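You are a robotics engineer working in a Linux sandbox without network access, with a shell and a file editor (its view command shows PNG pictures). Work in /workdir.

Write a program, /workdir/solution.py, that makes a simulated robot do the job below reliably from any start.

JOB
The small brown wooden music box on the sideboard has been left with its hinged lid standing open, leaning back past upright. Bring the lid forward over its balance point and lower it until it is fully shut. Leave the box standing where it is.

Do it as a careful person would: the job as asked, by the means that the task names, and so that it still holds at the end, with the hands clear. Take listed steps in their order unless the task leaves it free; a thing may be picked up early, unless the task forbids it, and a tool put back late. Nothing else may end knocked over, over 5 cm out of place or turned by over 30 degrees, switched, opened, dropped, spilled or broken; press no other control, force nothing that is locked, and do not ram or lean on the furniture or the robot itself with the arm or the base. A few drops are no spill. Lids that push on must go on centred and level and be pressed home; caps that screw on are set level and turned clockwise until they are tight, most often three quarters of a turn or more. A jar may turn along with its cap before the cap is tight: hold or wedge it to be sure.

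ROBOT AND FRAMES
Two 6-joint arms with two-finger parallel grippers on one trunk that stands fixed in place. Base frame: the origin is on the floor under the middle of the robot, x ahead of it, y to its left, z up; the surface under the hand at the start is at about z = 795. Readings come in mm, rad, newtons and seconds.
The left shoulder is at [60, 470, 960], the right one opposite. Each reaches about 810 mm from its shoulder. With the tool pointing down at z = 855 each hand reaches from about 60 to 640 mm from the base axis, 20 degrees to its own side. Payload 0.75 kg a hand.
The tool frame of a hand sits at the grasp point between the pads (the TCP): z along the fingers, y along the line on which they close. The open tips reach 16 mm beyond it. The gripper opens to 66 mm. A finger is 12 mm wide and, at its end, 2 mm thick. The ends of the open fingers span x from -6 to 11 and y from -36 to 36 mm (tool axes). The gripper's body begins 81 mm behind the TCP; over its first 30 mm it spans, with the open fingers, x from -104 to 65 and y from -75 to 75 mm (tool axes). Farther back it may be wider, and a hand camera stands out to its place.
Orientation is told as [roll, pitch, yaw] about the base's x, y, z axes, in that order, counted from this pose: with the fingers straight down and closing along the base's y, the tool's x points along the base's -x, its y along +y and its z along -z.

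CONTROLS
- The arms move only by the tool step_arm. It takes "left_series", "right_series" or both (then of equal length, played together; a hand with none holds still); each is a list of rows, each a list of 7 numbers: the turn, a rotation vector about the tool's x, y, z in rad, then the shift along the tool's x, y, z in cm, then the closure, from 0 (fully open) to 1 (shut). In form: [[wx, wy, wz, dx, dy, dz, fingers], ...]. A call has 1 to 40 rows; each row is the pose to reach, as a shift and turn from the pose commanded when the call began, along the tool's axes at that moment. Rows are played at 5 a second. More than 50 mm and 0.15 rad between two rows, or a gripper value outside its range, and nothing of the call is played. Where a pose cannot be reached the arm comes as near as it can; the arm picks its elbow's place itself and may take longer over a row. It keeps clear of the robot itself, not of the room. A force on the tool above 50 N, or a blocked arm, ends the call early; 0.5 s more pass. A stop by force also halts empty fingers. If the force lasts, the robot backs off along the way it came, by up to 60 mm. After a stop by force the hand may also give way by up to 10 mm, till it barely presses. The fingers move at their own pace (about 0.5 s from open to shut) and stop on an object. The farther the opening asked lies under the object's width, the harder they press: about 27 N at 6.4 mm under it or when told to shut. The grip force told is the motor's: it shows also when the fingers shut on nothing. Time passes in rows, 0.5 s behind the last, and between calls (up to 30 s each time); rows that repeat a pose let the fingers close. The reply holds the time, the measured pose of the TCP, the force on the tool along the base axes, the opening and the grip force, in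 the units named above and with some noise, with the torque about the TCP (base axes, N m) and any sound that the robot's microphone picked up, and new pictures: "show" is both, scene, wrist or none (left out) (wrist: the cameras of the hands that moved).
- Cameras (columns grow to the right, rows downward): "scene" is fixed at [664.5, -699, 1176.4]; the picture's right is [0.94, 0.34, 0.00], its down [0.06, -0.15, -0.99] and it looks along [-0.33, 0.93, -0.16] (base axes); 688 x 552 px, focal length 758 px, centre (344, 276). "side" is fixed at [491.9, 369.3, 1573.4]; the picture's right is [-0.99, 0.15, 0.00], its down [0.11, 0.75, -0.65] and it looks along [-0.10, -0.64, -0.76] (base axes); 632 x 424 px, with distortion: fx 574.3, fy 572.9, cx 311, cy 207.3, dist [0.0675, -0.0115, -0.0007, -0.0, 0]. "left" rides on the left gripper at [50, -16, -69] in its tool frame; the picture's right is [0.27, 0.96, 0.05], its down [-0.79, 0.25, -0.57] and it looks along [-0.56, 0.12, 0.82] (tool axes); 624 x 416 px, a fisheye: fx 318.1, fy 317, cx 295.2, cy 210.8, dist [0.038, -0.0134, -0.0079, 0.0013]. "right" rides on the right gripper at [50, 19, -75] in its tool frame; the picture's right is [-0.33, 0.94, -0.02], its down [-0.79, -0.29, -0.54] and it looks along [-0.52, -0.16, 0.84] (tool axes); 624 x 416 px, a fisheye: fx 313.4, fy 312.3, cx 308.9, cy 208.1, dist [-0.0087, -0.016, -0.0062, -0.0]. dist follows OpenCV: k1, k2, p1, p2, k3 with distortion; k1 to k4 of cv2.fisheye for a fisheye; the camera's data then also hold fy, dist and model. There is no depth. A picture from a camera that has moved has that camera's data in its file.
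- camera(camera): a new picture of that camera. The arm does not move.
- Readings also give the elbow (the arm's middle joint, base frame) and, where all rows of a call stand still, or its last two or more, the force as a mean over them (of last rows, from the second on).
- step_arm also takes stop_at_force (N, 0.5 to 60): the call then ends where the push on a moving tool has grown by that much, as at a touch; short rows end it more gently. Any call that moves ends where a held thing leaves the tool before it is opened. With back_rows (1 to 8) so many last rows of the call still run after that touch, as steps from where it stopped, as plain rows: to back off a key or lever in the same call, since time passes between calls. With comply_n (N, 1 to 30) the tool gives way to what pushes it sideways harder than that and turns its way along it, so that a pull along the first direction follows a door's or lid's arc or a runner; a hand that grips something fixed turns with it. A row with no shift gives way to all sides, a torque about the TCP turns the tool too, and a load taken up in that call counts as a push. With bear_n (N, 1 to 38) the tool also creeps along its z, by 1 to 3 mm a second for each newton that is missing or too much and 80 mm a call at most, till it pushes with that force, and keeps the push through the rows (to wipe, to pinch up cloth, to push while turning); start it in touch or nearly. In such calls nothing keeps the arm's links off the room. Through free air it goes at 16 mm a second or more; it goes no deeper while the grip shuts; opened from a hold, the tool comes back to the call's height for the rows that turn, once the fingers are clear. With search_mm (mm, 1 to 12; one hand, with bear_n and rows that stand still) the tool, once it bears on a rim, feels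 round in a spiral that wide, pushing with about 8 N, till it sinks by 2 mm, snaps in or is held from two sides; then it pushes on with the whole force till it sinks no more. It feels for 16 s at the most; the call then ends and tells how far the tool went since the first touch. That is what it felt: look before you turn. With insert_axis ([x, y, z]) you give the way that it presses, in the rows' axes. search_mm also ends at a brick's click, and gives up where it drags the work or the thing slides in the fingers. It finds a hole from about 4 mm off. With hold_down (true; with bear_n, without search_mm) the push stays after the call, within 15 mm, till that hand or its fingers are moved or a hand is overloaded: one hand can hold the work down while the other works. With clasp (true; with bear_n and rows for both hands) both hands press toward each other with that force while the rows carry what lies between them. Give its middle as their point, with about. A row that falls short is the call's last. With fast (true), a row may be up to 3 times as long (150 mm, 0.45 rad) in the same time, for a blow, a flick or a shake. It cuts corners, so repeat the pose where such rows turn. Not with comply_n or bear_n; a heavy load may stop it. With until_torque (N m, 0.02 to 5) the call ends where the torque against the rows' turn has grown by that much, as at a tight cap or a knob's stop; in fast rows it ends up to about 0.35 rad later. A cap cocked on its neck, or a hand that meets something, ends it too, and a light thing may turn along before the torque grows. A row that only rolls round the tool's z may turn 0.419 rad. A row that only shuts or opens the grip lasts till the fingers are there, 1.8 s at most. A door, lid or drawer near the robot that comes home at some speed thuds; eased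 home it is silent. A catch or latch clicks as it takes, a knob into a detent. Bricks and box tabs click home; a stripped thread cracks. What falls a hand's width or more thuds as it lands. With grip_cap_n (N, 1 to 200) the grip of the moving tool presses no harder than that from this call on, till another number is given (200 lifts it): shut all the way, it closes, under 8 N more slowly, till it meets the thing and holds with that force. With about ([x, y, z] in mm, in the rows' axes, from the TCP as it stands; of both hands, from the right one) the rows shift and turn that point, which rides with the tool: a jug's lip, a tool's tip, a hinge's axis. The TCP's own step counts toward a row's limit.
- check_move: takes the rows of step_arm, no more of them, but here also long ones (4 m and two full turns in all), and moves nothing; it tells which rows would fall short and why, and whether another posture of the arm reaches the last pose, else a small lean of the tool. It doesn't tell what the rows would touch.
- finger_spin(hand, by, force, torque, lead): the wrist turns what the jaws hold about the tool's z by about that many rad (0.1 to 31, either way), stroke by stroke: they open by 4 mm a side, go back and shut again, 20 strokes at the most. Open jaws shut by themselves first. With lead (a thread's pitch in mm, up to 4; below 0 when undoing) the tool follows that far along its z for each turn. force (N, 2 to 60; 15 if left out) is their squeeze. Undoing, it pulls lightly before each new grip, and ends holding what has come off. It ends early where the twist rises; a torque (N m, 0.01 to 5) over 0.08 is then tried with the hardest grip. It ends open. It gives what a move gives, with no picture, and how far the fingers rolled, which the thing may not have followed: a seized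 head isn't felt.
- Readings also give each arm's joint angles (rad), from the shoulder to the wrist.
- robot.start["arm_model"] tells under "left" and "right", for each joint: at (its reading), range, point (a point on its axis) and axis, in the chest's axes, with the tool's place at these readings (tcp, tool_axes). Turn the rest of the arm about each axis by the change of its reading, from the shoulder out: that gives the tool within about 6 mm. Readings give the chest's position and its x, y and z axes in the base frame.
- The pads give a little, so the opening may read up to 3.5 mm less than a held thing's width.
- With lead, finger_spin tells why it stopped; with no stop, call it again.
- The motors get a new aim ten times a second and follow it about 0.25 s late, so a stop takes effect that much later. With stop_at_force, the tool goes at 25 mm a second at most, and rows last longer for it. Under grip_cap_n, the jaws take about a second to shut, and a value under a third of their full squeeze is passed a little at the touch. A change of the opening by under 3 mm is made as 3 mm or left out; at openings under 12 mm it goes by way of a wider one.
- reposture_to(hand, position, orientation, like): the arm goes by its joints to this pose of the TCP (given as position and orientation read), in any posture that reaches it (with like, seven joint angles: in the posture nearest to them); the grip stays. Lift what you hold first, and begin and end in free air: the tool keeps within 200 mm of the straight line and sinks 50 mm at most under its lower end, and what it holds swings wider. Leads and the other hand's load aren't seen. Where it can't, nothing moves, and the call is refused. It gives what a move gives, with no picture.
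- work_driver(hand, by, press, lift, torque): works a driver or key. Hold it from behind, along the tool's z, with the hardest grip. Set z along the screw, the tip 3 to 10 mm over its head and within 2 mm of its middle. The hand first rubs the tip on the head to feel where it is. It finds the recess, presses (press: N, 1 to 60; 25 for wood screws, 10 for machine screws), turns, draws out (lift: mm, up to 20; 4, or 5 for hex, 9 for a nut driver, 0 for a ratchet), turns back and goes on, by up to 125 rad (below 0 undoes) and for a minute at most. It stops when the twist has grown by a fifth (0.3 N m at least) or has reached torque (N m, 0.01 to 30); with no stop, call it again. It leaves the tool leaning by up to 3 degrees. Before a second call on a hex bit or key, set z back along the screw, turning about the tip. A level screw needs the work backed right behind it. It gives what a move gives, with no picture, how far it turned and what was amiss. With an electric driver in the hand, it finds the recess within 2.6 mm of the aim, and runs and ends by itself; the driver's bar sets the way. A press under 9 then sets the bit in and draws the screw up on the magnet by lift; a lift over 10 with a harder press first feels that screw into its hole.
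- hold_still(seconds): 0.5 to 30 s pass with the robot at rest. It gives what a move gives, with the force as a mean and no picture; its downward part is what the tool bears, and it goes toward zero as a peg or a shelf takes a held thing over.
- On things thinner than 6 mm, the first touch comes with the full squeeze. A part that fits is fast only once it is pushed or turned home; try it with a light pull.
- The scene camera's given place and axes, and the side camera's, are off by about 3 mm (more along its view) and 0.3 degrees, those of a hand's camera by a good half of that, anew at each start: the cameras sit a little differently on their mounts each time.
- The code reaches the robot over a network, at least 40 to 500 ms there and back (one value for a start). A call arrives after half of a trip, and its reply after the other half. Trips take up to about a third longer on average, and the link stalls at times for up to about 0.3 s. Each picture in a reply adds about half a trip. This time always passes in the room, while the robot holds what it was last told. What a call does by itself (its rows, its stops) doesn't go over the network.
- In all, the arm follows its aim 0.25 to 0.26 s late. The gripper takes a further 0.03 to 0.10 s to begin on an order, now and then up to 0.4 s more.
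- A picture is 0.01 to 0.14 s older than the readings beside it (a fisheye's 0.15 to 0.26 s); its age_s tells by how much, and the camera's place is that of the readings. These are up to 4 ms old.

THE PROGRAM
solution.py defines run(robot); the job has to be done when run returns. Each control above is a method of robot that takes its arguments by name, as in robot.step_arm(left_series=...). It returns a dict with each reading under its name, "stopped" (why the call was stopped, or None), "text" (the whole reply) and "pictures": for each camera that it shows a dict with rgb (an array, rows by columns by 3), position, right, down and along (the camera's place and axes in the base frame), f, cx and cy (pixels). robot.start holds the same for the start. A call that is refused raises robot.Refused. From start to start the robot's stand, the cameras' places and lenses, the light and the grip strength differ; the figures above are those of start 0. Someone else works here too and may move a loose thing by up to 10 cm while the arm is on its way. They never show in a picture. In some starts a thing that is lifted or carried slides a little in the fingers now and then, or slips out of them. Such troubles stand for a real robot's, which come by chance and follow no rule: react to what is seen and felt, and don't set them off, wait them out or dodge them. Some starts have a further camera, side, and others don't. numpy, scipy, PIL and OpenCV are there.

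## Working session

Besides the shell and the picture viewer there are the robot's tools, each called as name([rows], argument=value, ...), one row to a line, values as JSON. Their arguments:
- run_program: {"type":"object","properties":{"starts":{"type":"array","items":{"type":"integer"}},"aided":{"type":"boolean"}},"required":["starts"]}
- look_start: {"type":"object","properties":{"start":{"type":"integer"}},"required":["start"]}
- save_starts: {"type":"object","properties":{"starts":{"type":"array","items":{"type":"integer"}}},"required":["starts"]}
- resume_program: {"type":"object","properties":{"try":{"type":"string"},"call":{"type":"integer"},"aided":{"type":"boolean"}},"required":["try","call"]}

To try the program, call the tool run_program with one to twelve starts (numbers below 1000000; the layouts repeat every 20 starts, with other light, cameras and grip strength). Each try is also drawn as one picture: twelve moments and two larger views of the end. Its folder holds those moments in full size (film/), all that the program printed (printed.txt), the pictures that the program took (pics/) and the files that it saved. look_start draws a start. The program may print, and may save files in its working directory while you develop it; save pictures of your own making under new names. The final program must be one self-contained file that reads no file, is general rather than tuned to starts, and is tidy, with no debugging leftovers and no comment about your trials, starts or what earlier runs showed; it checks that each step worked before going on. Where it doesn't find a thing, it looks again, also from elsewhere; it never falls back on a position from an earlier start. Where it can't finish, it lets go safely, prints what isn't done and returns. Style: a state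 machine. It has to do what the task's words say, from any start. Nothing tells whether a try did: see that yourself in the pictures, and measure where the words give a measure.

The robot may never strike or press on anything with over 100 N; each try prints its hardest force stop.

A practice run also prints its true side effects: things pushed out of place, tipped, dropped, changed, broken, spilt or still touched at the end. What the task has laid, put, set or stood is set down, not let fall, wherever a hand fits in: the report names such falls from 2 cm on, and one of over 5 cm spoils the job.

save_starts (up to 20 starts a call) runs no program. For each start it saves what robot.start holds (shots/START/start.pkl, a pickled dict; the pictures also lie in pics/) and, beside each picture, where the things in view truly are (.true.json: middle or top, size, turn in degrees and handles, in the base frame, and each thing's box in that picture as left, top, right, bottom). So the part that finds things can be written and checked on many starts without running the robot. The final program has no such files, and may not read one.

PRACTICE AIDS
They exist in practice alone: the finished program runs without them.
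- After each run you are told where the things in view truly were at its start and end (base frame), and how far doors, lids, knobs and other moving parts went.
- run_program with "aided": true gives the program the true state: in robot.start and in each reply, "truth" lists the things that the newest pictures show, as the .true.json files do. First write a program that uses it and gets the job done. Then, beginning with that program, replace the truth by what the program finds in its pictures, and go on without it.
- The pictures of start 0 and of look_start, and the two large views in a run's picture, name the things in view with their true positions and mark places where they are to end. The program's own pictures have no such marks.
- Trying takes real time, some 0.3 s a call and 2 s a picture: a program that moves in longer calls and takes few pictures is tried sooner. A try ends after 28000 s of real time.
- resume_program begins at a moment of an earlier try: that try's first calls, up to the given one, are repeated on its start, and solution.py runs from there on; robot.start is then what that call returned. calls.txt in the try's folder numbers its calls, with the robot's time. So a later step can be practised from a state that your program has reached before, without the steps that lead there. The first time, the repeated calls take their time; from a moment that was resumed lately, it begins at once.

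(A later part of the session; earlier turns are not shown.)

run_program(starts=[512352,604033,655554,700115,768896,812337,900018,987659,3333,8880,64217,91234])

```text
start 512352: the program ran to its end; ended at 137 s after 123 calls; force stops 0; side effects: none; picture: runs/026_start512352/film.png
truly, at the start (base frame, mm): music box lid middle [506.0, -7.0, 858.0], turned to 93.4 degrees (shut 0.0, open 100.0); music box drum middle [471.0, -5.0, 784.0], turned to 0.0 degrees (shut 0.0, open 360.0); music box middle [455.0, -4.0, 774.0], turned -94.0 degrees; music box crank middle [466.0, -97.0, 763.0], turned to -0.0 degrees (shut 0.0, open 360.0); preserve jar lid middle [643.0, 195.0, 847.0], turned 61.0 degrees; framed print middle [552.0, 339.0, 836.0], turned -131.0 degrees; preserve jar middle [643.0, 195.0, 795.0], turned 61.0 degrees
truly, at the end (base frame, mm): music box lid middle [451.0, -4.0, 815.0], turned to -0.0 degrees (shut 0.0, open 100.0); music box crank middle [465.0, -97.0, 763.0], turned to -0.0 degrees (shut 0.0, open 360.0); framed print middle [552.0, 339.0, 836.0], turned -131.0 degrees; music box middle [455.0, -4.0, 774.0], turned -94.0 degrees; preserve jar lid middle [643.0, 195.0, 847.0], turned 61.0 degrees
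truly, parts that move: music box lid turns from 0 (shut) to 100 (open) degrees: 93.4 at the start, -0 to 93.4 on the way, -0 at the end; music box drum turns from 0 (shut) to 360 (open) degrees: 0 at the start, -0.8 to 0 on the way, -0.8 at the end; music box crank turns from 0 (shut) to 360 (open) degrees: -0 at the start, -0 to -0 on the way, -0 at the end; east sideboard drawer slides from 0 (shut) to 272 (open) mm: 0 at the start, 0 to 0 on the way, 0 at the end
The box is at [471.  -3. 814.], its lid at 93 degrees.
Done: the lid is shut.

start 604033: the program ran to its end; ended at 129 s after 126 calls; force stops 0; side effects: none; picture: runs/026_start604033/film.png
truly, at the start (base frame, mm): music box lid middle [527.0, -33.0, 928.0], turned to 100.0 degrees (shut 0.0, open 100.0); music box crank middle [475.0, -133.0, 821.0], turned to -0.0 degrees (shut 0.0, open 360.0); music box drum middle [482.0, -30.0, 845.0], turned to 0.0 degrees (shut 0.0, open 360.0); music box middle [463.0, -29.0, 834.0], turned -94.0 degrees; east sideboard drawer middle [429.0, -74.0, 675.0], slid to 0.0 (shut 0.0, open 297.0); framed print middle [546.0, 357.0, 899.0], turned -100.0 degrees
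truly, at the end (base frame, mm): music box lid middle [459.0, -28.0, 880.0], turned to -0.0 degrees (shut 0.0, open 100.0); music box crank middle [475.0, -133.0, 821.0], turned to -0.0 degrees (shut 0.0, open 360.0); framed print middle [546.0, 357.0, 899.0], turned -100.0 degrees; music box middle [463.0, -29.0, 834.0], turned -94.0 degrees
truly, parts that move: music box lid turns from 0 (shut) to 100 (open) degrees: 100 at the start, -0 to 100 on the way, -0 at the end; music box crank turns from 0 (shut) to 360 (open) degrees: -0 at the start, -0 to -0 on the way, -0 at the end; music box drum turns from 0 (shut) to 360 (open) degrees: 0 at the start, 0 to 0 on the way, -0 at the end; east sideboard drawer slides from 0 (shut) to 297 (open) mm: 0 at the start, 0 to 0 on the way, 0 at the end
The box is at [485. -28. 874.], its lid at 100 degrees.
Done: the lid is shut.

start 655554: the program ran to its end; ended at 170 s after 124 calls; force stops 0; side effects: none; picture: runs/026_start655554/film.png
truly, at the start (base frame, mm): music box lid middle [555.0, 57.0, 919.0], turned to 100.0 degrees (shut 0.0, open 100.0); music box drum middle [513.0, 72.0, 838.0], turned to 0.0 degrees (shut 0.0, open 360.0); music box middle [495.0, 77.0, 827.0], turned -109.0 degrees; music box crank middle [479.0, -25.0, 815.0], turned to 0.0 degrees (shut 0.0, open 360.0); framed print middle [580.0, 425.0, 893.0], turned -138.0 degrees; east sideboard drawer middle [472.0, 14.0, 670.0], slid to 0.0 (shut 0.0, open 297.0)
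truly, at the end (base frame, mm): music box lid middle [491.0, 79.0, 872.0], turned to -0.0 degrees (shut 0.0, open 100.0); music box crank middle [479.0, -24.0, 815.0], turned to -0.0 degrees (shut 0.0, open 360.0); music box middle [495.0, 77.0, 827.0], turned -109.0 degrees; framed print middle [580.0, 425.0, 893.0], turned -138.0 degrees
truly, parts that move: music box lid turns from 0 (shut) to 100 (open) degrees: 100 at the start, -0 to 100 on the way, -0 at the end; music box drum turns from 0 (shut) to 360 (open) degrees: 0 at the start, 0 to 0 on the way, -0 at the end; music box crank turns from 0 (shut) to 360 (open) degrees: 0 at the start, 0 to 0 on the way, -0 at the end; east sideboard drawer slides from 0 (shut) to 297 (open) mm: 0 at the start, 0 to 0 on the way, 0 at the end
The box is at [508.  71. 863.], its lid at 101 degrees.
Done: the lid is shut.

start 700115: the program ran to its end; ended at 117 s after 122 calls; force stops 0; side effects: none; picture: runs/026_start700115/film.png
truly, at the start (base frame, mm): music box lid middle [500.0, -15.0, 850.0], turned to 100.0 degrees (shut 0.0, open 100.0); music box drum middle [463.0, -33.0, 775.0], turned to 0.0 degrees (shut 0.0, open 360.0); music box middle [449.0, -40.0, 765.0], turned -64.0 degrees; framed print middle [525.0, 299.0, 825.0], turned -129.0 degrees; music box crank middle [504.0, -115.0, 754.0], turned to 0.0 degrees (shut 0.0, open 360.0); preserve jar lid middle [600.0, -330.0, 836.0], turned 158.0 degrees; preserve jar middle [600.0, -330.0, 783.0], turned 158.0 degrees
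truly, at the end (base frame, mm): music box lid middle [445.0, -42.0, 808.0], turned to -0.0 degrees (shut 0.0, open 100.0); framed print middle [525.0, 299.0, 825.0], turned -129.0 degrees; music box drum middle [463.0, -33.0, 775.0], turned to -0.1 degrees (shut 0.0, open 360.0); music box middle [449.0, -40.0, 765.0], turned -64.0 degrees; music box crank middle [504.0, -116.0, 754.0], turned to -0.0 degrees (shut 0.0, open 360.0); preserve jar lid middle [600.0, -330.0, 836.0], turned 158.0 degrees
truly, parts that move: music box lid turns from 0 (shut) to 100 (open) degrees: 100 at the start, -0 to 100 on the way, -0 at the end; music box drum turns from 0 (shut) to 360 (open) degrees: 0 at the start, -0.1 to 0 on the way, -0.1 at the end; music box crank turns from 0 (shut) to 360 (open) degrees: 0 at the start, 0 to 0 on the way, -0 at the end
The box is at [460. -30. 797.], its lid at 100 degrees.
Done: the lid is shut.

start 768896: the program ran to its end; ended at 116 s after 122 calls; force stops 0; side effects: none; picture: runs/026_start768896/film.png
truly, at the start (base frame, mm): music box lid middle [540.0, 181.0, 953.0], turned to 100.0 degrees (shut 0.0, open 100.0); framed print middle [545.0, 516.0, 929.0], turned -37.0 degrees; lid middle [642.0, 348.0, 987.0], turned 46.0 degrees; music box drum middle [509.0, 147.0, 871.0], turned to -0.0 degrees (shut 0.0, open 360.0); music box middle [497.0, 134.0, 860.0], turned -42.0 degrees; coffee jar middle [642.0, 348.0, 909.0], turned 46.0 degrees; music box crank middle [586.0, 78.0, 848.0], turned to -0.0 degrees (shut 0.0, open 360.0); east sideboard drawer middle [474.0, 66.0, 701.0], slid to 0.0 (shut 0.0, open 303.0)
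truly, at the end (base frame, mm): music box lid middle [494.0, 130.0, 905.0], turned to -0.0 degrees (shut 0.0, open 100.0); lid middle [642.0, 348.0, 987.0], turned 46.0 degrees; framed print middle [545.0, 516.0, 929.0], turned -37.0 degrees; music box drum middle [509.0, 147.0, 871.0], turned to 0.0 degrees (shut 0.0, open 360.0); music box middle [497.0, 134.0, 860.0], turned -42.0 degrees; coffee jar middle [642.0, 348.0, 909.0], turned 46.0 degrees; music box crank middle [586.0, 78.0, 848.0], turned to -0.0 degrees (shut 0.0, open 360.0)
truly, parts that move: music box lid turns from 0 (shut) to 100 (open) degrees: 100 at the start, -0 to 100 on the way, -0 at the end; music box drum turns from 0 (shut) to 360 (open) degrees: -0 at the start, -0 to -0 on the way, 0 at the end; music box crank turns from 0 (shut) to 360 (open) degrees: -0 at the start, -0 to -0 on the way, -0 at the end; east sideboard drawer slides from 0 (shut) to 303 (open) mm: 0 at the start, 0 to 0 on the way, 0 at the end
The box is at [509. 146. 898.], its lid at 99 degrees.
Done: the lid is shut.

start 812337: the program ran to its end; ended at 191 s after 170 calls; force stops 0; side effects: none; picture: runs/026_start812337/film.png
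truly, at the start (base frame, mm): music box lid middle [580.0, -47.0, 947.0], turned to 93.2 degrees (shut 0.0, open 100.0); music box crank middle [507.0, -133.0, 838.0], turned to -0.0 degrees (shut 0.0, open 360.0); music box drum middle [542.0, -34.0, 862.0], turned to 0.0 degrees (shut 0.0, open 360.0); music box middle [525.0, -28.0, 851.0], turned -110.0 degrees; framed print middle [619.0, 347.0, 917.0], turned -89.0 degrees
truly, at the end (base frame, mm): music box lid middle [520.0, -26.0, 897.0], turned to -0.0 degrees (shut 0.0, open 100.0); music box crank middle [507.0, -133.0, 838.0], turned to -0.0 degrees (shut 0.0, open 360.0); book middle [642.0, -292.0, 906.0], turned -57.0 degrees; music box middle [525.0, -28.0, 851.0], turned -110.0 degrees; framed print middle [619.0, 347.0, 917.0], turned -89.0 degrees; preserve jar lid middle [706.0, -121.0, 907.0], turned -151.0 degrees; lid middle [703.0, 118.0, 924.0], turned 24.0 degrees
truly, parts that move: music box lid turns from 0 (shut) to 100 (open) degrees: 93.2 at the start, -0 to 93.2 on the way, -0 at the end; music box crank turns from 0 (shut) to 360 (open) degrees: -0 at the start, -0 to -0 on the way, -0 at the end; music box drum turns from 0 (shut) to 360 (open) degrees: 0 at the start, 0 to 0 on the way, 0 at the end; east sideboard drawer slides from 0 (shut) to 299 (open) mm: 0 at the start, 0 to 0 on the way, 0 at the end
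The box is at [542. -32. 898.], its lid at 93 degrees.
VERIFY: the lid is at 10 degrees, not at 0
The box is at [539. -32. 894.], its lid at 10 degrees.
Done: the lid is shut.

start 900018: the program ran to its end; ended at 116 s after 115 calls; force stops 0; side effects: none; picture: runs/026_start900018/film.png
truly, at the start (base frame, mm): music box lid middle [509.0, 168.0, 934.0], turned to 92.2 degrees (shut 0.0, open 100.0); framed print middle [546.0, 487.0, 905.0], turned -142.0 degrees; music box drum middle [487.0, 137.0, 851.0], turned to 0.0 degrees (shut 0.0, open 360.0); yarn cone middle [618.0, 318.0, 881.0], turned 176.0 degrees; music box middle [476.0, 123.0, 840.0], turned -36.0 degrees; music box crank middle [569.0, 77.0, 828.0], turned to -0.0 degrees (shut 0.0, open 360.0); east sideboard drawer middle [462.0, 62.0, 684.0], slid to 0.0 (shut 0.0, open 294.0); preserve jar lid middle [692.0, 9.0, 917.0], turned 121.0 degrees
truly, at the end (base frame, mm): music box lid middle [473.0, 119.0, 886.0], turned to -0.0 degrees (shut 0.0, open 100.0); music box drum middle [487.0, 137.0, 851.0], turned to -0.0 degrees (shut 0.0, open 360.0); music box middle [476.0, 123.0, 840.0], turned -36.0 degrees; framed print middle [546.0, 487.0, 905.0], turned -142.0 degrees; yarn cone middle [618.0, 318.0, 881.0], turned 176.0 degrees; music box crank middle [569.0, 77.0, 828.0], turned to -0.0 degrees (shut 0.0, open 360.0)
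truly, parts that move: music box lid turns from 0 (shut) to 100 (open) degrees: 92.2 at the start, -0 to 92.2 on the way, -0 at the end; music box drum turns from 0 (shut) to 360 (open) degrees: 0 at the start, 0 to 0 on the way, -0 at the end; music box crank turns from 0 (shut) to 360 (open) degrees: -0 at the start, -0 to -0 on the way, -0 at the end; east sideboard drawer slides from 0 (shut) to 294 (open) mm: 0 at the start, 0 to 0 on the way, 0 at the end
The box is at [486. 136. 881.], its lid at 92 degrees.
Done: the lid is shut.

start 987659: the program ran to its end; ended at 130 s after 119 calls; force stops 0; side effects: none; picture: runs/026_start987659/film.png
truly, at the start (base frame, mm): music box lid middle [498.0, -60.0, 826.0], turned to 100.0 degrees (shut 0.0, open 100.0); framed print middle [539.0, 278.0, 803.0], turned -106.0 degrees; music box drum middle [465.0, -38.0, 754.0], turned to 0.0 degrees (shut 0.0, open 360.0); music box middle [452.0, -29.0, 745.0], turned -123.0 degrees; music box crank middle [416.0, -112.0, 734.0], turned to 0.0 degrees (shut 0.0, open 360.0)
truly, at the end (base frame, mm): music box lid middle [449.0, -27.0, 785.0], turned to -0.0 degrees (shut 0.0, open 100.0); framed print middle [539.0, 278.0, 803.0], turned -106.0 degrees; music box crank middle [416.0, -112.0, 734.0], turned to -0.0 degrees (shut 0.0, open 360.0); music box middle [452.0, -29.0, 745.0], turned -124.0 degrees; preserve jar lid middle [588.0, -324.0, 795.0], turned 9.0 degrees
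truly, parts that move: music box lid turns from 0 (shut) to 100 (open) degrees: 100 at the start, 0 to 100 on the way, -0 at the end; music box drum turns from 0 (shut) to 360 (open) degrees: 0 at the start, 0 to 0 on the way, -0 at the end; music box crank turns from 0 (shut) to 360 (open) degrees: 0 at the start, 0 to 0 on the way, -0 at the end; east sideboard drawer slides from 0 (shut) to 262 (open) mm: 0 at the start, 0 to 0 on the way, 0 at the end
The box is at [463. -39. 778.], its lid at 99 degrees.
Done: the lid is shut.

start 3333: the program ran to its end; ended at 181 s after 127 calls; force stops 0; side effects: none; picture: runs/026_start3333/film.png
truly, at the start (base frame, mm): music box lid middle [527.0, -33.0, 928.0], turned to 100.0 degrees (shut 0.0, open 100.0); music box crank middle [475.0, -133.0, 821.0], turned to -0.0 degrees (shut 0.0, open 360.0); music box drum middle [482.0, -30.0, 845.0], turned to 0.0 degrees (shut 0.0, open 360.0); music box middle [463.0, -29.0, 834.0], turned -94.0 degrees; framed print middle [546.0, 357.0, 899.0], turned -100.0 degrees; east sideboard drawer middle [429.0, -74.0, 675.0], slid to 0.0 (shut 0.0, open 297.0)
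truly, at the end (base frame, mm): music box lid middle [459.0, -29.0, 880.0], turned to -0.0 degrees (shut 0.0, open 100.0); music box crank middle [475.0, -133.0, 821.0], turned to 0.0 degrees (shut 0.0, open 360.0); framed print middle [546.0, 357.0, 899.0], turned -100.0 degrees; music box middle [463.0, -29.0, 834.0], turned -94.0 degrees
truly, parts that move: music box lid turns from 0 (shut) to 100 (open) degrees: 100 at the start, -0 to 100 on the way, -0 at the end; music box crank turns from 0 (shut) to 360 (open) degrees: -0 at the start, -0 to -0 on the way, 0 at the end; music box drum turns from 0 (shut) to 360 (open) degrees: 0 at the start, 0 to 1.1 on the way, 1.1 at the end; east sideboard drawer slides from 0 (shut) to 297 (open) mm: 0 at the start, 0 to 0 on the way, 0 at the end
The box is at [483. -30. 877.], its lid at 99 degrees.
Done: the lid is shut.

start 8880: the program ran to its end; ended at 184 s after 127 calls; force stops 0; side effects: none; picture: runs/026_start8880/film.png
truly, at the start (base frame, mm): music box lid middle [566.0, -66.0, 927.0], turned to 100.0 degrees (shut 0.0, open 100.0); music box crank middle [491.0, -143.0, 824.0], turned to 0.0 degrees (shut 0.0, open 360.0); music box drum middle [525.0, -51.0, 847.0], turned to 0.0 degrees (shut 0.0, open 360.0); music box middle [509.0, -45.0, 835.0], turned -111.0 degrees; east sideboard drawer middle [466.0, -100.0, 677.0], slid to 0.0 (shut 0.0, open 297.0); framed print middle [620.0, 316.0, 901.0], turned -59.0 degrees
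truly, at the end (base frame, mm): music box lid middle [505.0, -43.0, 882.0], turned to -0.0 degrees (shut 0.0, open 100.0); music box crank middle [491.0, -143.0, 824.0], turned to -0.0 degrees (shut 0.0, open 360.0); framed print middle [620.0, 316.0, 901.0], turned -59.0 degrees; music box middle [509.0, -45.0, 835.0], turned -111.0 degrees
truly, parts that move: music box lid turns from 0 (shut) to 100 (open) degrees: 100 at the start, -0 to 100 on the way, -0 at the end; music box crank turns from 0 (shut) to 360 (open) degrees: 0 at the start, 0 to 0 on the way, -0 at the end; music box drum turns from 0 (shut) to 360 (open) degrees: 0 at the start, 0 to 0 on the way, -0 at the end; east sideboard drawer slides from 0 (shut) to 297 (open) mm: 0 at the start, 0 to 0 on the way, 0 at the end
The box is at [526. -50. 878.], its lid at 100 degrees.
Done: the lid is shut.

start 64217: the program ran to its end; ended at 131 s after 117 calls; force stops 0; side effects: none; picture: runs/026_start64217/film.png
truly, at the start (base frame, mm): music box lid middle [580.0, -47.0, 947.0], turned to 93.2 degrees (shut 0.0, open 100.0); music box crank middle [507.0, -133.0, 838.0], turned to -0.0 degrees (shut 0.0, open 360.0); music box drum middle [542.0, -34.0, 862.0], turned to 0.0 degrees (shut 0.0, open 360.0); music box middle [525.0, -28.0, 851.0], turned -110.0 degrees; framed print middle [619.0, 347.0, 917.0], turned -89.0 degrees; east sideboard drawer middle [474.0, -78.0, 692.0], slid to 0.0 (shut 0.0, open 299.0); book middle [642.0, -292.0, 906.0], turned -57.0 degrees
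truly, at the end (base frame, mm): music box lid middle [520.0, -26.0, 897.0], turned to -0.0 degrees (shut 0.0, open 100.0); music box crank middle [507.0, -133.0, 838.0], turned to -0.0 degrees (shut 0.0, open 360.0); book middle [642.0, -292.0, 906.0], turned -57.0 degrees; framed print middle [619.0, 347.0, 917.0], turned -89.0 degrees; music box middle [525.0, -28.0, 851.0], turned -110.0 degrees; lid middle [703.0, 118.0, 924.0], turned 24.0 degrees; preserve jar lid middle [706.0, -121.0, 929.0], turned -178.0 degrees; tea tin middle [703.0, 118.0, 870.0], turned 24.0 degrees; preserve jar middle [706.0, -121.0, 871.0], turned -178.0 degrees
truly, parts that move: music box lid turns from 0 (shut) to 100 (open) degrees: 93.2 at the start, -0 to 93.2 on the way, -0 at the end; music box crank turns from 0 (shut) to 360 (open) degrees: -0 at the start, -0 to -0 on the way, -0 at the end; music box drum turns from 0 (shut) to 360 (open) degrees: 0 at the start, 0 to 0 on the way, -0 at the end; east sideboard drawer slides from 0 (shut) to 299 (open) mm: 0 at the start, 0 to 0 on the way, 0 at the end
The box is at [539. -34. 889.], its lid at 93 degrees.
Done: the lid is shut.

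start 91234: the program ran to its end; ended at 148 s after 127 calls; force stops 0; side effects: none; picture: runs/026_start91234/film.png
truly, at the start (base frame, mm): music box lid middle [555.0, 57.0, 919.0], turned to 100.0 degrees (shut 0.0, open 100.0); music box drum middle [513.0, 71.0, 838.0], turned to 0.0 degrees (shut 0.0, open 360.0); music box crank middle [479.0, -25.0, 815.0], turned to 0.0 degrees (shut 0.0, open 360.0); music box middle [496.0, 77.0, 827.0], turned -109.0 degrees; framed print middle [581.0, 425.0, 893.0], turned -138.0 degrees; east sideboard drawer middle [472.0, 14.0, 670.0], slid to 0.0 (shut 0.0, open 297.0)
truly, at the end (base frame, mm): music box lid middle [491.0, 79.0, 872.0], turned to -0.0 degrees (shut 0.0, open 100.0); music box crank middle [479.0, -25.0, 815.0], turned to -0.0 degrees (shut 0.0, open 360.0); music box middle [495.0, 77.0, 827.0], turned -109.0 degrees; framed print middle [581.0, 425.0, 893.0], turned -138.0 degrees
truly, parts that move: music box lid turns from 0 (shut) to 100 (open) degrees: 100 at the start, -0 to 100 on the way, -0 at the end; music box drum turns from 0 (shut) to 360 (open) degrees: 0 at the start, 0 to 0 on the way, 0 at the end; music box crank turns from 0 (shut) to 360 (open) degrees: 0 at the start, 0 to 0 on the way, -0 at the end; east sideboard drawer slides from 0 (shut) to 297 (open) mm: 0 at the start, 0 to 0 on the way, 0 at the end
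The box is at [513.  71. 871.], its lid at 100 degrees.
Done: the lid is shut.
```

```bash
cd /workdir/runs/026_start812337 && ls . film; grep -n "" calls.txt | sed -n '98,125p' | cut -c1-260; echo ...; tail -25 calls.txt | cut -c1-260
```

```text
.:
calls.txt
film
film.png
pics
printed.txt
solution.py

film:
00_0s.png
01_14s.png
02_31s.png
03_43s.png
04_54s.png
05_66s.png
06_80s.png
07_107s.png
08_131s.png
09_148s.png
10_168s.png
11_191s.png
98:98 80.3 s camera
99:99 80.6 s camera
100:100 85.3 s step_arm
101:101 89.2 s step_arm
102:102 93.1 s step_arm
103:103 97.0 s step_arm
104:104 100.8 s step_arm
105:105 104.7 s step_arm
106:106 107.0 s step_arm
107:107 108.8 s step_arm
108:108 111.7 s step_arm
109:109 111.8 s camera
110:110 112.1 s camera
111:111 112.4 s camera
112:112 114.3 s step_arm
113:113 115.4 s step_arm
114:114 115.6 s camera
115:115 115.9 s camera
116:116 116.1 s camera
117:117 116.4 s camera
118:118 128.3 s check_move
119:119 130.9 s step_arm
120:120 131.1 s camera
121:121 131.4 s camera
122:122 131.7 s camera
123:123 133.6 s step_arm
124:124 134.7 s step_arm
125:125 135.9 s step_arm
...
146 151.4 s camera
147 153.5 s step_arm
148 153.7 s camera
149 154.0 s camera
150 154.3 s camera
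151 156.4 s step_arm
152 156.6 s camera
153 156.9 s camera
154 157.2 s camera
155 159.1 s step_arm
156 159.2 s camera
157 159.5 s camera
158 159.8 s camera
159 164.5 s step_arm
160 168.4 s step_arm
161 172.2 s step_arm
162 176.1 s step_arm
163 180.0 s step_arm
164 183.8 s step_arm
165 186.1 s step_arm
166 187.6 s step_arm
167 190.2 s step_arm
168 190.4 s camera
169 190.7 s camera
170 191.0 s camera
```

View /workdir/runs/026_start812337/film.png

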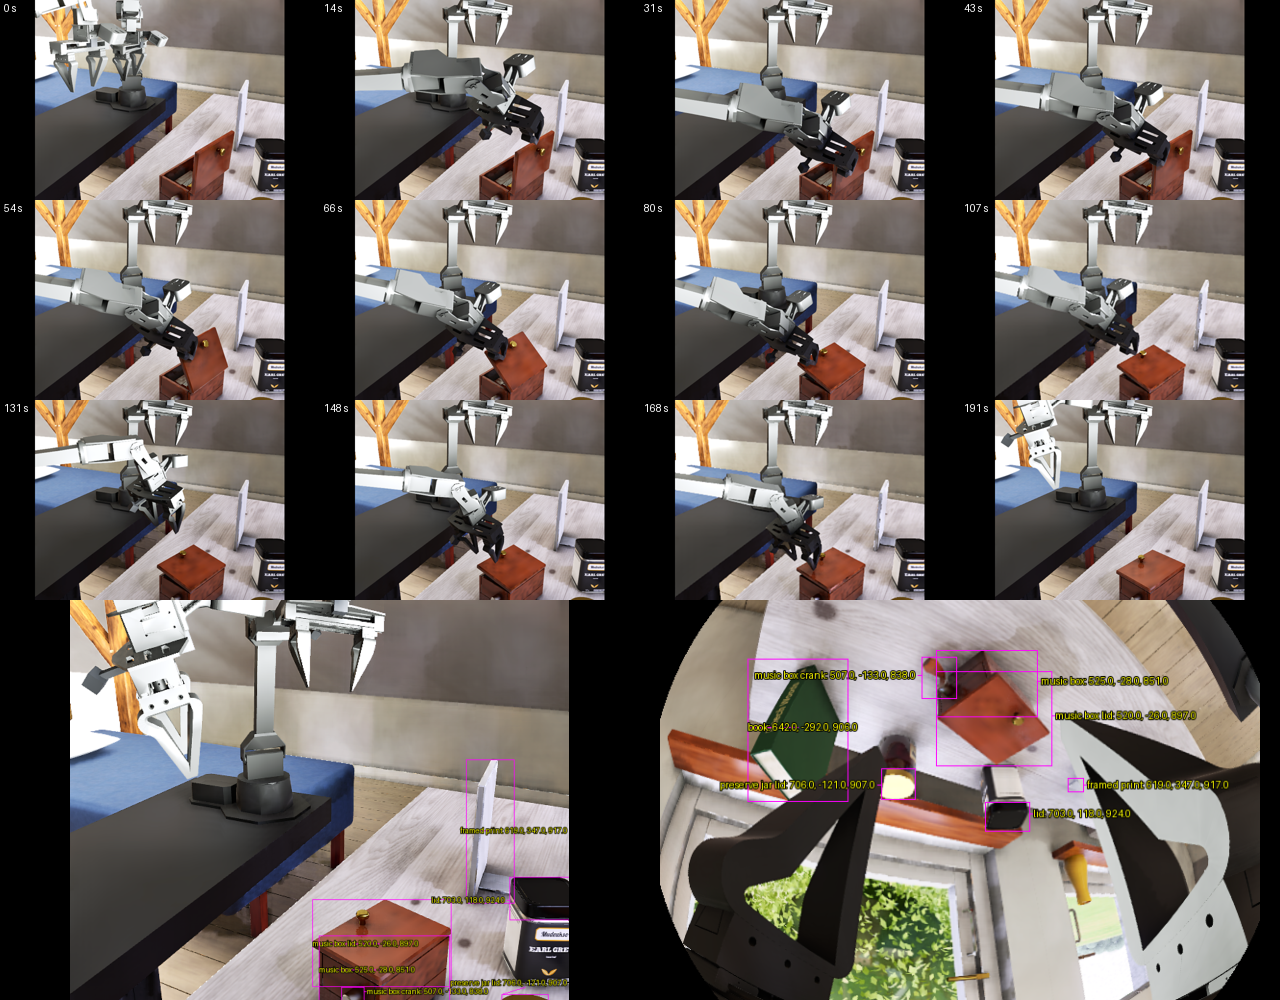

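```bash
cd /workdir && cp dev/final.py dev/final_v3.py && cat dev/final.py dev/wrap.py > solution.py && echo "DROP=()" >> solution.py
```

```text
(no output)
```

run_program(starts=[812337,64217,517], aided=true)

```text
start 812337: the program ran to its end; ended at 158 s after 122 calls; force stops 0; side effects: none; picture: runs/027_start812337/film.png
truly, at the start (base frame, mm): music box lid middle [580.0, -47.0, 947.0], turned to 93.2 degrees (shut 0.0, open 100.0); music box crank middle [507.0, -133.0, 838.0], turned to -0.0 degrees (shut 0.0, open 360.0); music box drum middle [542.0, -34.0, 862.0], turned to 0.0 degrees (shut 0.0, open 360.0); music box middle [525.0, -28.0, 851.0], turned -110.0 degrees; framed print middle [619.0, 347.0, 917.0], turned -89.0 degrees
truly, at the end (base frame, mm): music box lid middle [520.0, -26.0, 897.0], turned to -0.0 degrees (shut 0.0, open 100.0); music box crank middle [507.0, -133.0, 838.0], turned to -0.0 degrees (shut 0.0, open 360.0); book middle [642.0, -292.0, 906.0], turned -57.0 degrees; music box middle [525.0, -28.0, 851.0], turned -110.0 degrees; framed print middle [619.0, 347.0, 917.0], turned -89.0 degrees; preserve jar lid middle [706.0, -121.0, 907.0], turned -151.0 degrees; lid middle [703.0, 118.0, 924.0], turned 24.0 degrees
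truly, parts that move: music box lid turns from 0 (shut) to 100 (open) degrees: 93.2 at the start, -0 to 93.2 on the way, -0 at the end; music box crank turns from 0 (shut) to 360 (open) degrees: -0 at the start, -0 to -0 on the way, -0 at the end; music box drum turns from 0 (shut) to 360 (open) degrees: 0 at the start, 0 to 0 on the way, -0 at the end; east sideboard drawer slides from 0 (shut) to 299 (open) mm: 0 at the start, 0 to 0 on the way, 0 at the end
The box is at [542. -32. 898.], its lid at 93 degrees.
right lean 45.0 cams 4
Done: the lid is shut.

start 64217: the program ran to its end; ended at 141 s after 115 calls; force stops 0; side effects: none; picture: runs/027_start64217/film.png
truly, at the start (base frame, mm): music box lid middle [580.0, -47.0, 947.0], turned to 93.2 degrees (shut 0.0, open 100.0); music box crank middle [507.0, -133.0, 838.0], turned to -0.0 degrees (shut 0.0, open 360.0); music box drum middle [542.0, -34.0, 862.0], turned to 0.0 degrees (shut 0.0, open 360.0); music box middle [525.0, -28.0, 851.0], turned -110.0 degrees; framed print middle [619.0, 347.0, 917.0], turned -89.0 degrees; east sideboard drawer middle [474.0, -78.0, 692.0], slid to 0.0 (shut 0.0, open 299.0); book middle [642.0, -292.0, 906.0], turned -57.0 degrees
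truly, at the end (base frame, mm): music box lid middle [520.0, -26.0, 897.0], turned to -0.0 degrees (shut 0.0, open 100.0); music box crank middle [507.0, -133.0, 838.0], turned to -0.0 degrees (shut 0.0, open 360.0); book middle [642.0, -292.0, 906.0], turned -57.0 degrees; framed print middle [619.0, 347.0, 917.0], turned -89.0 degrees; music box middle [525.0, -28.0, 851.0], turned -110.0 degrees; lid middle [703.0, 118.0, 924.0], turned 24.0 degrees; preserve jar lid middle [706.0, -121.0, 929.0], turned -178.0 degrees; tea tin middle [703.0, 118.0, 870.0], turned 24.0 degrees; preserve jar middle [706.0, -121.0, 871.0], turned -178.0 degrees
truly, parts that move: music box lid turns from 0 (shut) to 100 (open) degrees: 93.2 at the start, -0 to 93.2 on the way, -0 at the end; music box crank turns from 0 (shut) to 360 (open) degrees: -0 at the start, -0 to -0 on the way, -0 at the end; music box drum turns from 0 (shut) to 360 (open) degrees: 0 at the start, 0 to 0 on the way, -0 at the end; east sideboard drawer slides from 0 (shut) to 299 (open) mm: 0 at the start, 0 to 0 on the way, 0 at the end
The box is at [539. -34. 889.], its lid at 93 degrees.
right lean 40.0 cams 4
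ease ['heard: thud']
Done: the lid is shut.

start 517: the program ran to its end; ended at 186 s after 120 calls; force stops 0; side effects: none; picture: runs/027_start517/film.png
truly, at the start (base frame, mm): music box lid middle [580.0, -47.0, 947.0], turned to 93.2 degrees (shut 0.0, open 100.0); music box crank middle [507.0, -133.0, 838.0], turned to -0.0 degrees (shut 0.0, open 360.0); music box middle [525.0, -28.0, 851.0], turned -110.0 degrees; music box drum middle [542.0, -34.0, 862.0], turned to 0.0 degrees (shut 0.0, open 360.0); book middle [642.0, -292.0, 906.0], turned -57.0 degrees; framed print middle [619.0, 347.0, 917.0], turned -89.0 degrees
truly, at the end (base frame, mm): music box lid middle [520.0, -26.0, 897.0], turned to -0.0 degrees (shut 0.0, open 100.0); music box crank middle [507.0, -133.0, 838.0], turned to 0.0 degrees (shut 0.0, open 360.0); book middle [642.0, -292.0, 906.0], turned -57.0 degrees; music box middle [525.0, -28.0, 851.0], turned -110.0 degrees; framed print middle [619.0, 347.0, 917.0], turned -89.0 degrees; preserve jar lid middle [706.0, -121.0, 907.0], turned -151.0 degrees; lid middle [703.0, 118.0, 924.0], turned 24.0 degrees
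truly, parts that move: music box lid turns from 0 (shut) to 100 (open) degrees: 93.2 at the start, -0 to 93.2 on the way, -0 at the end; music box crank turns from 0 (shut) to 360 (open) degrees: -0 at the start, -0 to -0 on the way, 0 at the end; music box drum turns from 0 (shut) to 360 (open) degrees: 0 at the start, 0 to 0 on the way, 0 at the end; east sideboard drawer slides from 0 (shut) to 299 (open) mm: 0 at the start, 0 to 0 on the way, 0 at the end
The box is at [543. -35. 897.], its lid at 93 degrees.
right lean 40.0 cams 4
Done: the lid is shut.
```

```bash
cd /workdir && cp dev/final.py solution.py && grep -vE "^(check|survey)" runs/027_start812337/trace.txt | cut -c1-215 | sed -n '1,90p'
```

```text
aim [547. -33. 900.]
box [573.9  -43.79 898.35  -0.34 140.57  98.    80.4    1.63] {'scene': np.float64(0.6972555459601704), 'right': np.float64(0.8815391571540223), 'left': np.float64(0.9312452174266931), 'side': np.float64(0.930548098
hover r t 14.6 p [ 562.3  -98.7 1045. ] err [-3.2 -2.6  0.4] rot [ 0.1  0.7 -0.1] g 66.1 q [ 59.  31.  56. -53.] F [-19.9, -9.9, -3.9] lid 93.2 [525.0, -28.0, 851.0] -110.0 []
TRACK [ 0.1 -0.2 -0.2] [ 0.  93.5] {'scene': 0.66, 'left': 0.93, 'side': 0.93}
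hook r t 17.4 p [ 562.4  -98.6 1045. ] err [-3.1 -2.5  0.4] rot [ 0.2  0.7 -0.1] g 66.1 q [ 59.  31.  56. -53.] F [-18.8, -10.2, -4.3] lid 93.2 [525.0, -28.0, 851.0] -110.0 []
hook r t 18.4 p [ 566.5  -96.8 1038.6] err [-1.6 -2.7  2.5] rot [ 0.3  0.5 -0.2] g 66.1 q [ 58.  32.  55. -54.] F [-10.0, -5.4, 2.0] lid 93.2 [525.0, -28.0, 851.0] -110.0 []
hook r t 19.5 p [ 567.8  -96.1 1032.9] err [ 0.5 -2.6  6.6] rot [ 0.7  0.  -0.2] g 66.1 q [ 59.  32.  54. -55.] F [3.4, 0.6, 7.1] lid 93.2 [525.0, -28.0, 851.0] -110.0 []
hook r t 20.6 p [ 566.4  -96.3 1017.1] err [ 0.9 -2.8  2.6] rot [ 0.4  0.3 -0.2] g 66.1 q [ 62.  33.  52. -57.] F [5.1, 2.2, 5.8] lid 93.2 [525.0, -28.0, 851.0] -110.0 []
hook r t 21.6 p [ 565.8  -95.1 1012.7] err [ 1.  -1.7  3.8] rot [ 0.5  0.2 -0.3] g 66.1 q [ 63.  34.  51. -57.] F [4.9, 1.6, 6.0] lid 93.2 [525.0, -28.0, 851.0] -110.0 []
hook r t 22.7 p [ 564.3  -95.6 1002.7] err [-0.3 -1.4  2.4] rot [ 0.4  0.4 -0.1] g 66.1 q [ 65.  34.  49. -58.] F [4.8, 1.3, 5.9] lid 93.2 [525.0, -28.0, 851.0] -110.0 []
hook r t 23.8 p [565.2 -94.9 999.6] err [-0.4 -0.3  6.4] rot [ 0.5 -0.1 -0. ] g 66.1 q [ 65.  35.  48. -59.] F [3.0, 1.8, 6.9] lid 93.2 [525.0, -28.0, 851.0] -110.0 []
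hook r t 24.8 p [564.6 -94.9 988.7] err [-1.3  0.6  6.7] rot [ 0.7 -0.   0. ] g 66.1 q [ 67.  36.  47. -61.] F [2.1, 2.0, 6.2] lid 93.2 [525.0, -28.0, 851.0] -110.0 []
hook r t 25.9 p [565.6 -95.3 980.3] err [-1.   1.2  7.2] rot [ 0.7 -0.   0. ] g 66.1 q [ 68.  37.  46. -62.] F [2.2, 1.6, 6.7] lid 93.2 [525.0, -28.0, 851.0] -110.0 []
TRACK [ 0.1 -0.1  0. ] [ 0.1 93.6] {'scene': 0.59, 'left': 0.88, 'side': 0.93}
tip r t 28.8 p [562.4 -96.4 970.5] err [ 1.  -1.1 -2.4] rot [ 0.2  0.7 -0.2] g 66.1 q [ 69.  37.  45. -62.] F [9.5, 4.0, 3.8] lid 93.2 [525.0, -28.0, 851.0] -110.0 []
TRACK [ 0.1 -0.1  0. ] [ 0.1 93.5] {'scene': 0.57, 'left': 0.89, 'side': 0.92}
tip r t 31.9 p [556.2 -92.3 965.1] err [  1.6  -0.6 -15.7] rot [-0.3  1.7 -0.1] g 66.1 q [ 70.  37.  45. -61.] F [19.0, 9.2, -0.4] lid 93.2 [525.0, -28.0, 851.0] -110.0 []
TRACK [-0.  -0.1  0.1] [ 0.1 93.6] {'scene': 0.58, 'left': 0.9, 'side': 0.92}
tip r t 35.3 p [551.3 -90.6 972.7] err [  2.7  -0.6 -20.5] rot [-0.4  2.  -0.3] g 66.1 q [ 70.  36.  46. -60.] F [16.1, 9.5, -4.0] lid 93.2 [525.0, -28.0, 851.0] -110.0 []
TRACK [ 0.1 -0.1  0. ] [ 0.1 93.6] {'scene': 0.59, 'left': 0.91, 'side': 0.92}
tip r t 38.5 p [545.3 -87.8 979.9] err [  2.9   0.3 -20. ] rot [-0.4  1.8 -0.2] g 66.1 q [ 71.  35.  46. -59.] F [20.0, 12.5, -1.0] lid 93.2 [525.0, -28.0, 851.0] -110.0 []
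TRACK [ 0.1 -0.2 -0.1] [ 0.1 93.5] {'scene': 0.62, 'left': 0.92, 'side': 0.92}
tip r t 41.4 p [539.2 -88.1 981.8] err [  2.3  -1.1 -19.2] rot [-0.7  2.1 -0.1] g 66.1 q [ 72.  35.  46. -58.] F [22.3, 11.9, -0.1] lid 92.4 [525.0, -28.0, 851.0] -110.0 []
TRACK [ 0.1 -0.2 -0.1] [ 0.1 92.7] {'scene': 0.62, 'left': 0.92, 'side': 0.93}
tip r t 44.2 p [536.7 -86.3 982.1] err [  3.7  -1.8 -18.8] rot [-0.6  1.9 -0.3] g 66.1 q [ 73.  35.  45. -58.] F [21.5, 10.5, 0.4] lid 90.2 [525.0, -28.0, 851.0] -110.0 []
TRACK [ 0.  -0.2 -0.1] [ 0.1 90.4] {'scene': 0.62, 'left': 0.92, 'side': 0.92}
tip r t 47.1 p [528.  -82.6 982.8] err [  2.8  -1.2 -18.5] rot [-0.7  1.9 -0.2] g 66.1 q [ 74.  34.  44. -58.] F [22.0, 11.5, 0.8] lid 82.1 [525.0, -28.0, 851.0] -110.0 []
TRACK [-0.   0.2  1.2] [ 0.2 82.4] {'scene': 0.59, 'left': 0.91, 'side': 0.91}
tip r t 50.0 p [521.3 -80.6 982.5] err [  2.4  -1.3 -18.6] rot [-0.7  1.9 -0.2] g 66.1 q [ 76.  34.  43. -57.] F [20.2, 10.9, 0.1] lid 75.9 [525.0, -28.0, 851.0] -110.0 []
TRACK [0.2 0.3 1.1] [ 0.5 76.3] {'scene': 0.59, 'left': 0.9, 'side': 0.84}
tip r t 53.0 p [514.7 -77.7 982.1] err [  2.3  -0.9 -18.5] rot [-0.7  1.9 -0.1] g 66.1 q [ 77.  34.  42. -57.] F [20.0, 11.8, -0.6] lid 69.9 [525.0, -28.0, 851.0] -110.0 []
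TRACK [-0.2  0.1  0.9] [ 0.1 70.4] {'scene': 0.57, 'left': 0.9, 'side': 0.91}
tip r t 56.0 p [507.7 -75.7 981.7] err [  1.9  -1.  -17.6] rot [-0.7  1.8 -0.2] g 66.1 q [ 79.  34.  41. -57.] F [20.4, 12.1, -0.9] lid 64.1 [525.0, -28.0, 851.0] -110.0 []
TRACK [-0.4  0.2  0.7] [ 0.2 64.4] {'scene': 0.58, 'left': 0.89, 'side': 0.77}
tip r t 59.0 p [502.3 -73.3 979.7] err [  2.7  -1.  -17. ] rot [-0.8  1.7 -0.1] g 66.1 q [ 80.  34.  40. -57.] F [19.3, 10.9, 0.9] lid 58.9 [525.0, -28.0, 851.0] -110.0 []
TRACK [0.2 0.2 0.7] [ 0.4 58.9] {'scene': 0.58, 'left': 0.9, 'side': 0.87}
tip r t 62.0 p [494.4 -70.7 977.1] err [  1.9  -0.6 -16.3] rot [-0.8  1.7 -0. ] g 66.1 q [ 82.  34.  39. -57.] F [18.7, 11.1, 0.2] lid 51.8 [525.0, -28.0, 851.0] -110.0 []
TRACK [0.6 0.5 1.2] [ 0.6 51.5] {'scene': 0.57, 'left': 0.88, 'side': 0.89}
tip r t 64.9 p [488.2 -69.4 972.7] err [  1.3  -1.2 -16.9] rot [-0.7  1.7 -0.2] g 66.1 q [ 84.  35.  38. -57.] F [18.6, 11.2, -0.8] lid 45.6 [525.0, -28.0, 851.0] -110.0 []
TRACK [0.2 0.3 0.6] [ 0.4 45.5] {'scene': 0.56, 'left': 0.92, 'side': 0.92}
tip r t 67.8 p [483.8 -66.9 969.6] err [  2.1  -1.3 -16.4] rot [-0.9  1.7 -0. ] g 66.1 q [ 85.  35.  37. -57.] F [18.3, 12.0, -0.5] lid 40.6 [525.0, -28.0, 851.0] -110.0 []
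TRACK [0.2 0.4 1.2] [ 0.4 40.3] {'scene': 0.56, 'left': 0.84, 'side': 0.94}
lower r t 70.8 p [476.5 -64.1 965.6] err [  0.8  -0.5 -15.8] rot [-0.9  1.8 -0.2] g 66.1 q [ 86.  35.  36. -57.] F [17.6, 11.7, -0.9] lid 34.2 [525.0, -28.0, 851.0] -110.0 []
TRACK [0.1 0.4 1.1] [ 0.3 34.1] {'scene': 0.56, 'left': 0.88, 'side': 0.94}
lower r t 73.8 p [473.5 -63.2 961. ] err [  1.9  -0.8 -14.8] rot [-0.7  1.6 -0.2] g 66.1 q [ 87.  36.  34. -58.] F [17.4, 10.7, -0.5] lid 29.8 [525.0, -28.0, 851.0] -110.0 []
TRACK [0.1 0.5 1.2] [ 0.3 29.5] {'scene': 0.57, 'left': 0.9, 'side': 0.94}
lower r t 76.8 p [467.3 -61.4 954.3] err [  1.   -0.7 -15.2] rot [-0.8  1.7 -0.2] g 66.1 q [ 89.  36.  33. -58.] F [16.6, 11.7, -2.1] lid 22.6 [525.0, -28.0, 851.0] -110.0 []
TRACK [-0.   0.6  1.4] [ 0.2 22.4] {'scene': 0.58, 'left': 0.93, 'side': 0.93}
lower r t 79.7 p [463.4 -59.8 949.2] err [  0.6  -0.6 -14.5] rot [-0.7  1.6 -0.1] g 66.1 q [ 90.  37.  32. -59.] F [14.9, 11.6, -1.6] lid 17.9 [525.0, -28.0, 851.0] -110.0 []
TRACK [-0.1  0.7  1.6] [ 0.2 17.6] {'scene': 0.58, 'left': 0.94, 'side': 0.93}
lower r t 82.7 p [460.2 -58.7 944.2] err [  0.4  -0.6 -12.8] rot [-0.6  1.5 -0.2] g 66.1 q [ 91.  38.  30. -60.] F [14.4, 10.6, -1.4] lid 13.6 [525.0, -28.0, 851.0] -110.0 []
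TRACK [-0.   0.7  1.4] [ 0.2 13.6] {'scene': 0.58, 'left': 0.95, 'side': 0.93}
ease r t 88.2 p [459.9 -58.8 943.2] err [  0.2  -0.6 -10.8] rot [-0.5  1.4 -0.2] g 66.1 q [ 91.  39.  30. -60.] F [13.5, 8.9, -1.0] lid 12.8 [525.0, -28.0, 851.0] -110.0 []
ease r t 92.1 p [459.8 -58.7 942.3] err [ 0.1 -0.4 -8.7] rot [-0.4  1.2 -0.1] g 66.1 q [ 92.  39.  30. -61.] F [8.6, 6.4, -0.6] lid 12.2 [525.0, -28.0, 851.0] -110.0 []
ease r t 96.0 p [460.1 -58.5 941.7] err [ 0.5 -0.2 -6.3] rot [-0.1  1.  -0.1] g 66.1 q [ 92.  40.  29. -62.] F [11.4, 7.7, 0.5] lid 11.8 [525.0, -28.0, 851.0] -110.0 []
ease r t 99.8 p [459.9 -58.8 940.9] err [ 0.4 -0.4 -4.1] rot [ 0.   0.8 -0.2] g 66.1 q [ 92.  41.  29. -62.] F [9.6, 6.0, 1.9] lid 11.5 [525.0, -28.0, 851.0] -110.0 []
ease r t 103.7 p [460.  -58.5 940.5] err [ 0.5 -0.1 -1.5] rot [ 0.2  0.6 -0.1] g 66.1 q [ 92.  41.  29. -63.] F [7.8, 5.1, 3.0] lid 11.3 [525.0, -28.0, 851.0] -110.0 []
ease r t 107.6 p [460.1 -58.1 940.2] err [0.7 0.4 1.2] rot [ 0.3  0.5 -0.1] g 66.1 q [ 92.  42.  28. -63.] F [7.2, 3.7, 3.4] lid 11.2 [525.0, -28.0, 851.0] -110.0 []
ease r t 111.4 p [460.1 -58.1 939.2] err [0.7 0.5 3.2] rot [ 0.5  0.2 -0.1] g 66.1 q [ 93.  42.  28. -65.] F [3.6, 3.0, 4.2] lid 10.2 [525.0, -28.0, 851.0] -110.0 []
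ease r t 115.3 p [460.5 -57.8 939.3] err [1.2 0.8 6.3] rot [ 0.6  0.  -0.1] g 66.1 q [ 93.  43.  28. -65.] F [3.4, 1.9, 5.1] lid 10.2 [525.0, -28.0, 851.0] -110.0 []
ease r t 119.1 p [459.3 -58.  936.8] err [0.  0.7 6.8] rot [ 0.6  0.  -0. ] g 66.1 q [ 94.  44.  27. -66.] F [3.4, 1.3, 5.2] lid 8.7 [525.0, -28.0, 851.0] -110.0 []
ease r t 123.0 p [459.5 -57.9 934.8] err [0.3 0.8 7.8] rot [ 0.8 -0.2  0. ] g 66.1 q [ 94.  44.  27. -67.] F [2.5, 1.3, 6.9] lid 7.3 [525.0, -28.0, 851.0] -110.0 []
ease r t 126.9 p [459.5 -57.6 932.1] err [0.4 1.2 8.1] rot [ 0.8 -0.1  0. ] g 66.1 q [ 94.  45.  27. -67.] F [1.6, 0.7, 6.9] lid 5.2 [525.0, -28.0, 851.0] -110.0 []
ease r t 130.8 p [459.4 -57.9 929. ] err [0.3 1.  8. ] rot [ 0.8 -0.2 -0.1] g 66.1 q [ 94.  46.  26. -68.] F [2.3, 1.6, 6.7] lid 2.9 [525.0, -28.0, 851.0] -110.0 []
ease r t 134.6 p [459.1 -57.9 925.9] err [0.1 1.  7.9] rot [ 0.8 -0.1  0. ] g 66.1 q [ 94.  46.  26. -69.] F [2.0, 0.9, 6.0] lid 0.4 [525.0, -28.0, 851.0] -110.0 []
ease r t 138.5 p [459.6 -57.6 925. ] err [ 0.6  1.4 10. ] rot [ 1.  -0.4  0.1] g 65.8 q [ 94.  47.  25. -70.] F [3.4, 1.5, 7.5] lid -0.0 [525.0, -28.0, 851.0] -110.0 []
ease r t 142.3 p [460.  -57.2 924.8] err [ 1.1  1.8 12.8] rot [ 1.1 -0.7 -0. ] g 65.8 q [ 95.  48.  25. -71.] F [0.4, -1.6, 9.1] lid -0.0 [525.0, -28.0, 851.0] -110.0 []
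ease r t 146.2 p [460.8 -57.  924.6] err [ 2.   2.1 15.6] rot [ 1.3 -0.9  0. ] g 65.8 q [ 95.  49.  25. -72.] F [1.4, -0.8, 10.2] lid -0.0 [525.0, -28.0, 851.0] -110.0 []
ease r t 150.1 p [461.3 -56.6 924.4] err [ 2.5  2.6 18.4] rot [ 1.4 -1.2  0.1] g 65.8 q [ 95.  50.  25. -72.] F [0.2, -1.0, 11.5] lid -0.0 [525.0, -28.0, 851.0] -110.0 []
verify r t 152.3 p [458.7 -57.8 939. ] err [ -2.5  -1.1 -21.9] rot [-1.1  2.  -0.2] g 66.1 q [ 91.  38.  30. -59.] F [0.7, 0.9, -9.5] lid -0.0 [525.0, -28.0, 851.0] -110.0 []
verify r t 154.2 p [ 563.1  -96.6 1046.4] err [-2.4 -0.5  1.8] rot [ 0.5  0.2 -0.2] g 66.1 q [ 58.  32.  56. -54.] F [-21.0, -11.6, -6.3] lid -0.0 [525.0, -28.0, 851.0] -110.0 []
verify r t 157.0 p [ 373.1 -191.2 1172.2] err [  5.4   0.5 -13.1] rot [-0.4  1.3 -0.1] g 66.1 q [67.  7. 92. -6.] F [1.9, 0.3, -7.9] lid -0.0 [525.0, -28.0, 851.0] -110.0 []
TRACK [-0.6  0.7  0.9] [0.  0.7] {'scene': 0.65, 'left': 0.94, 'side': 0.91}
```

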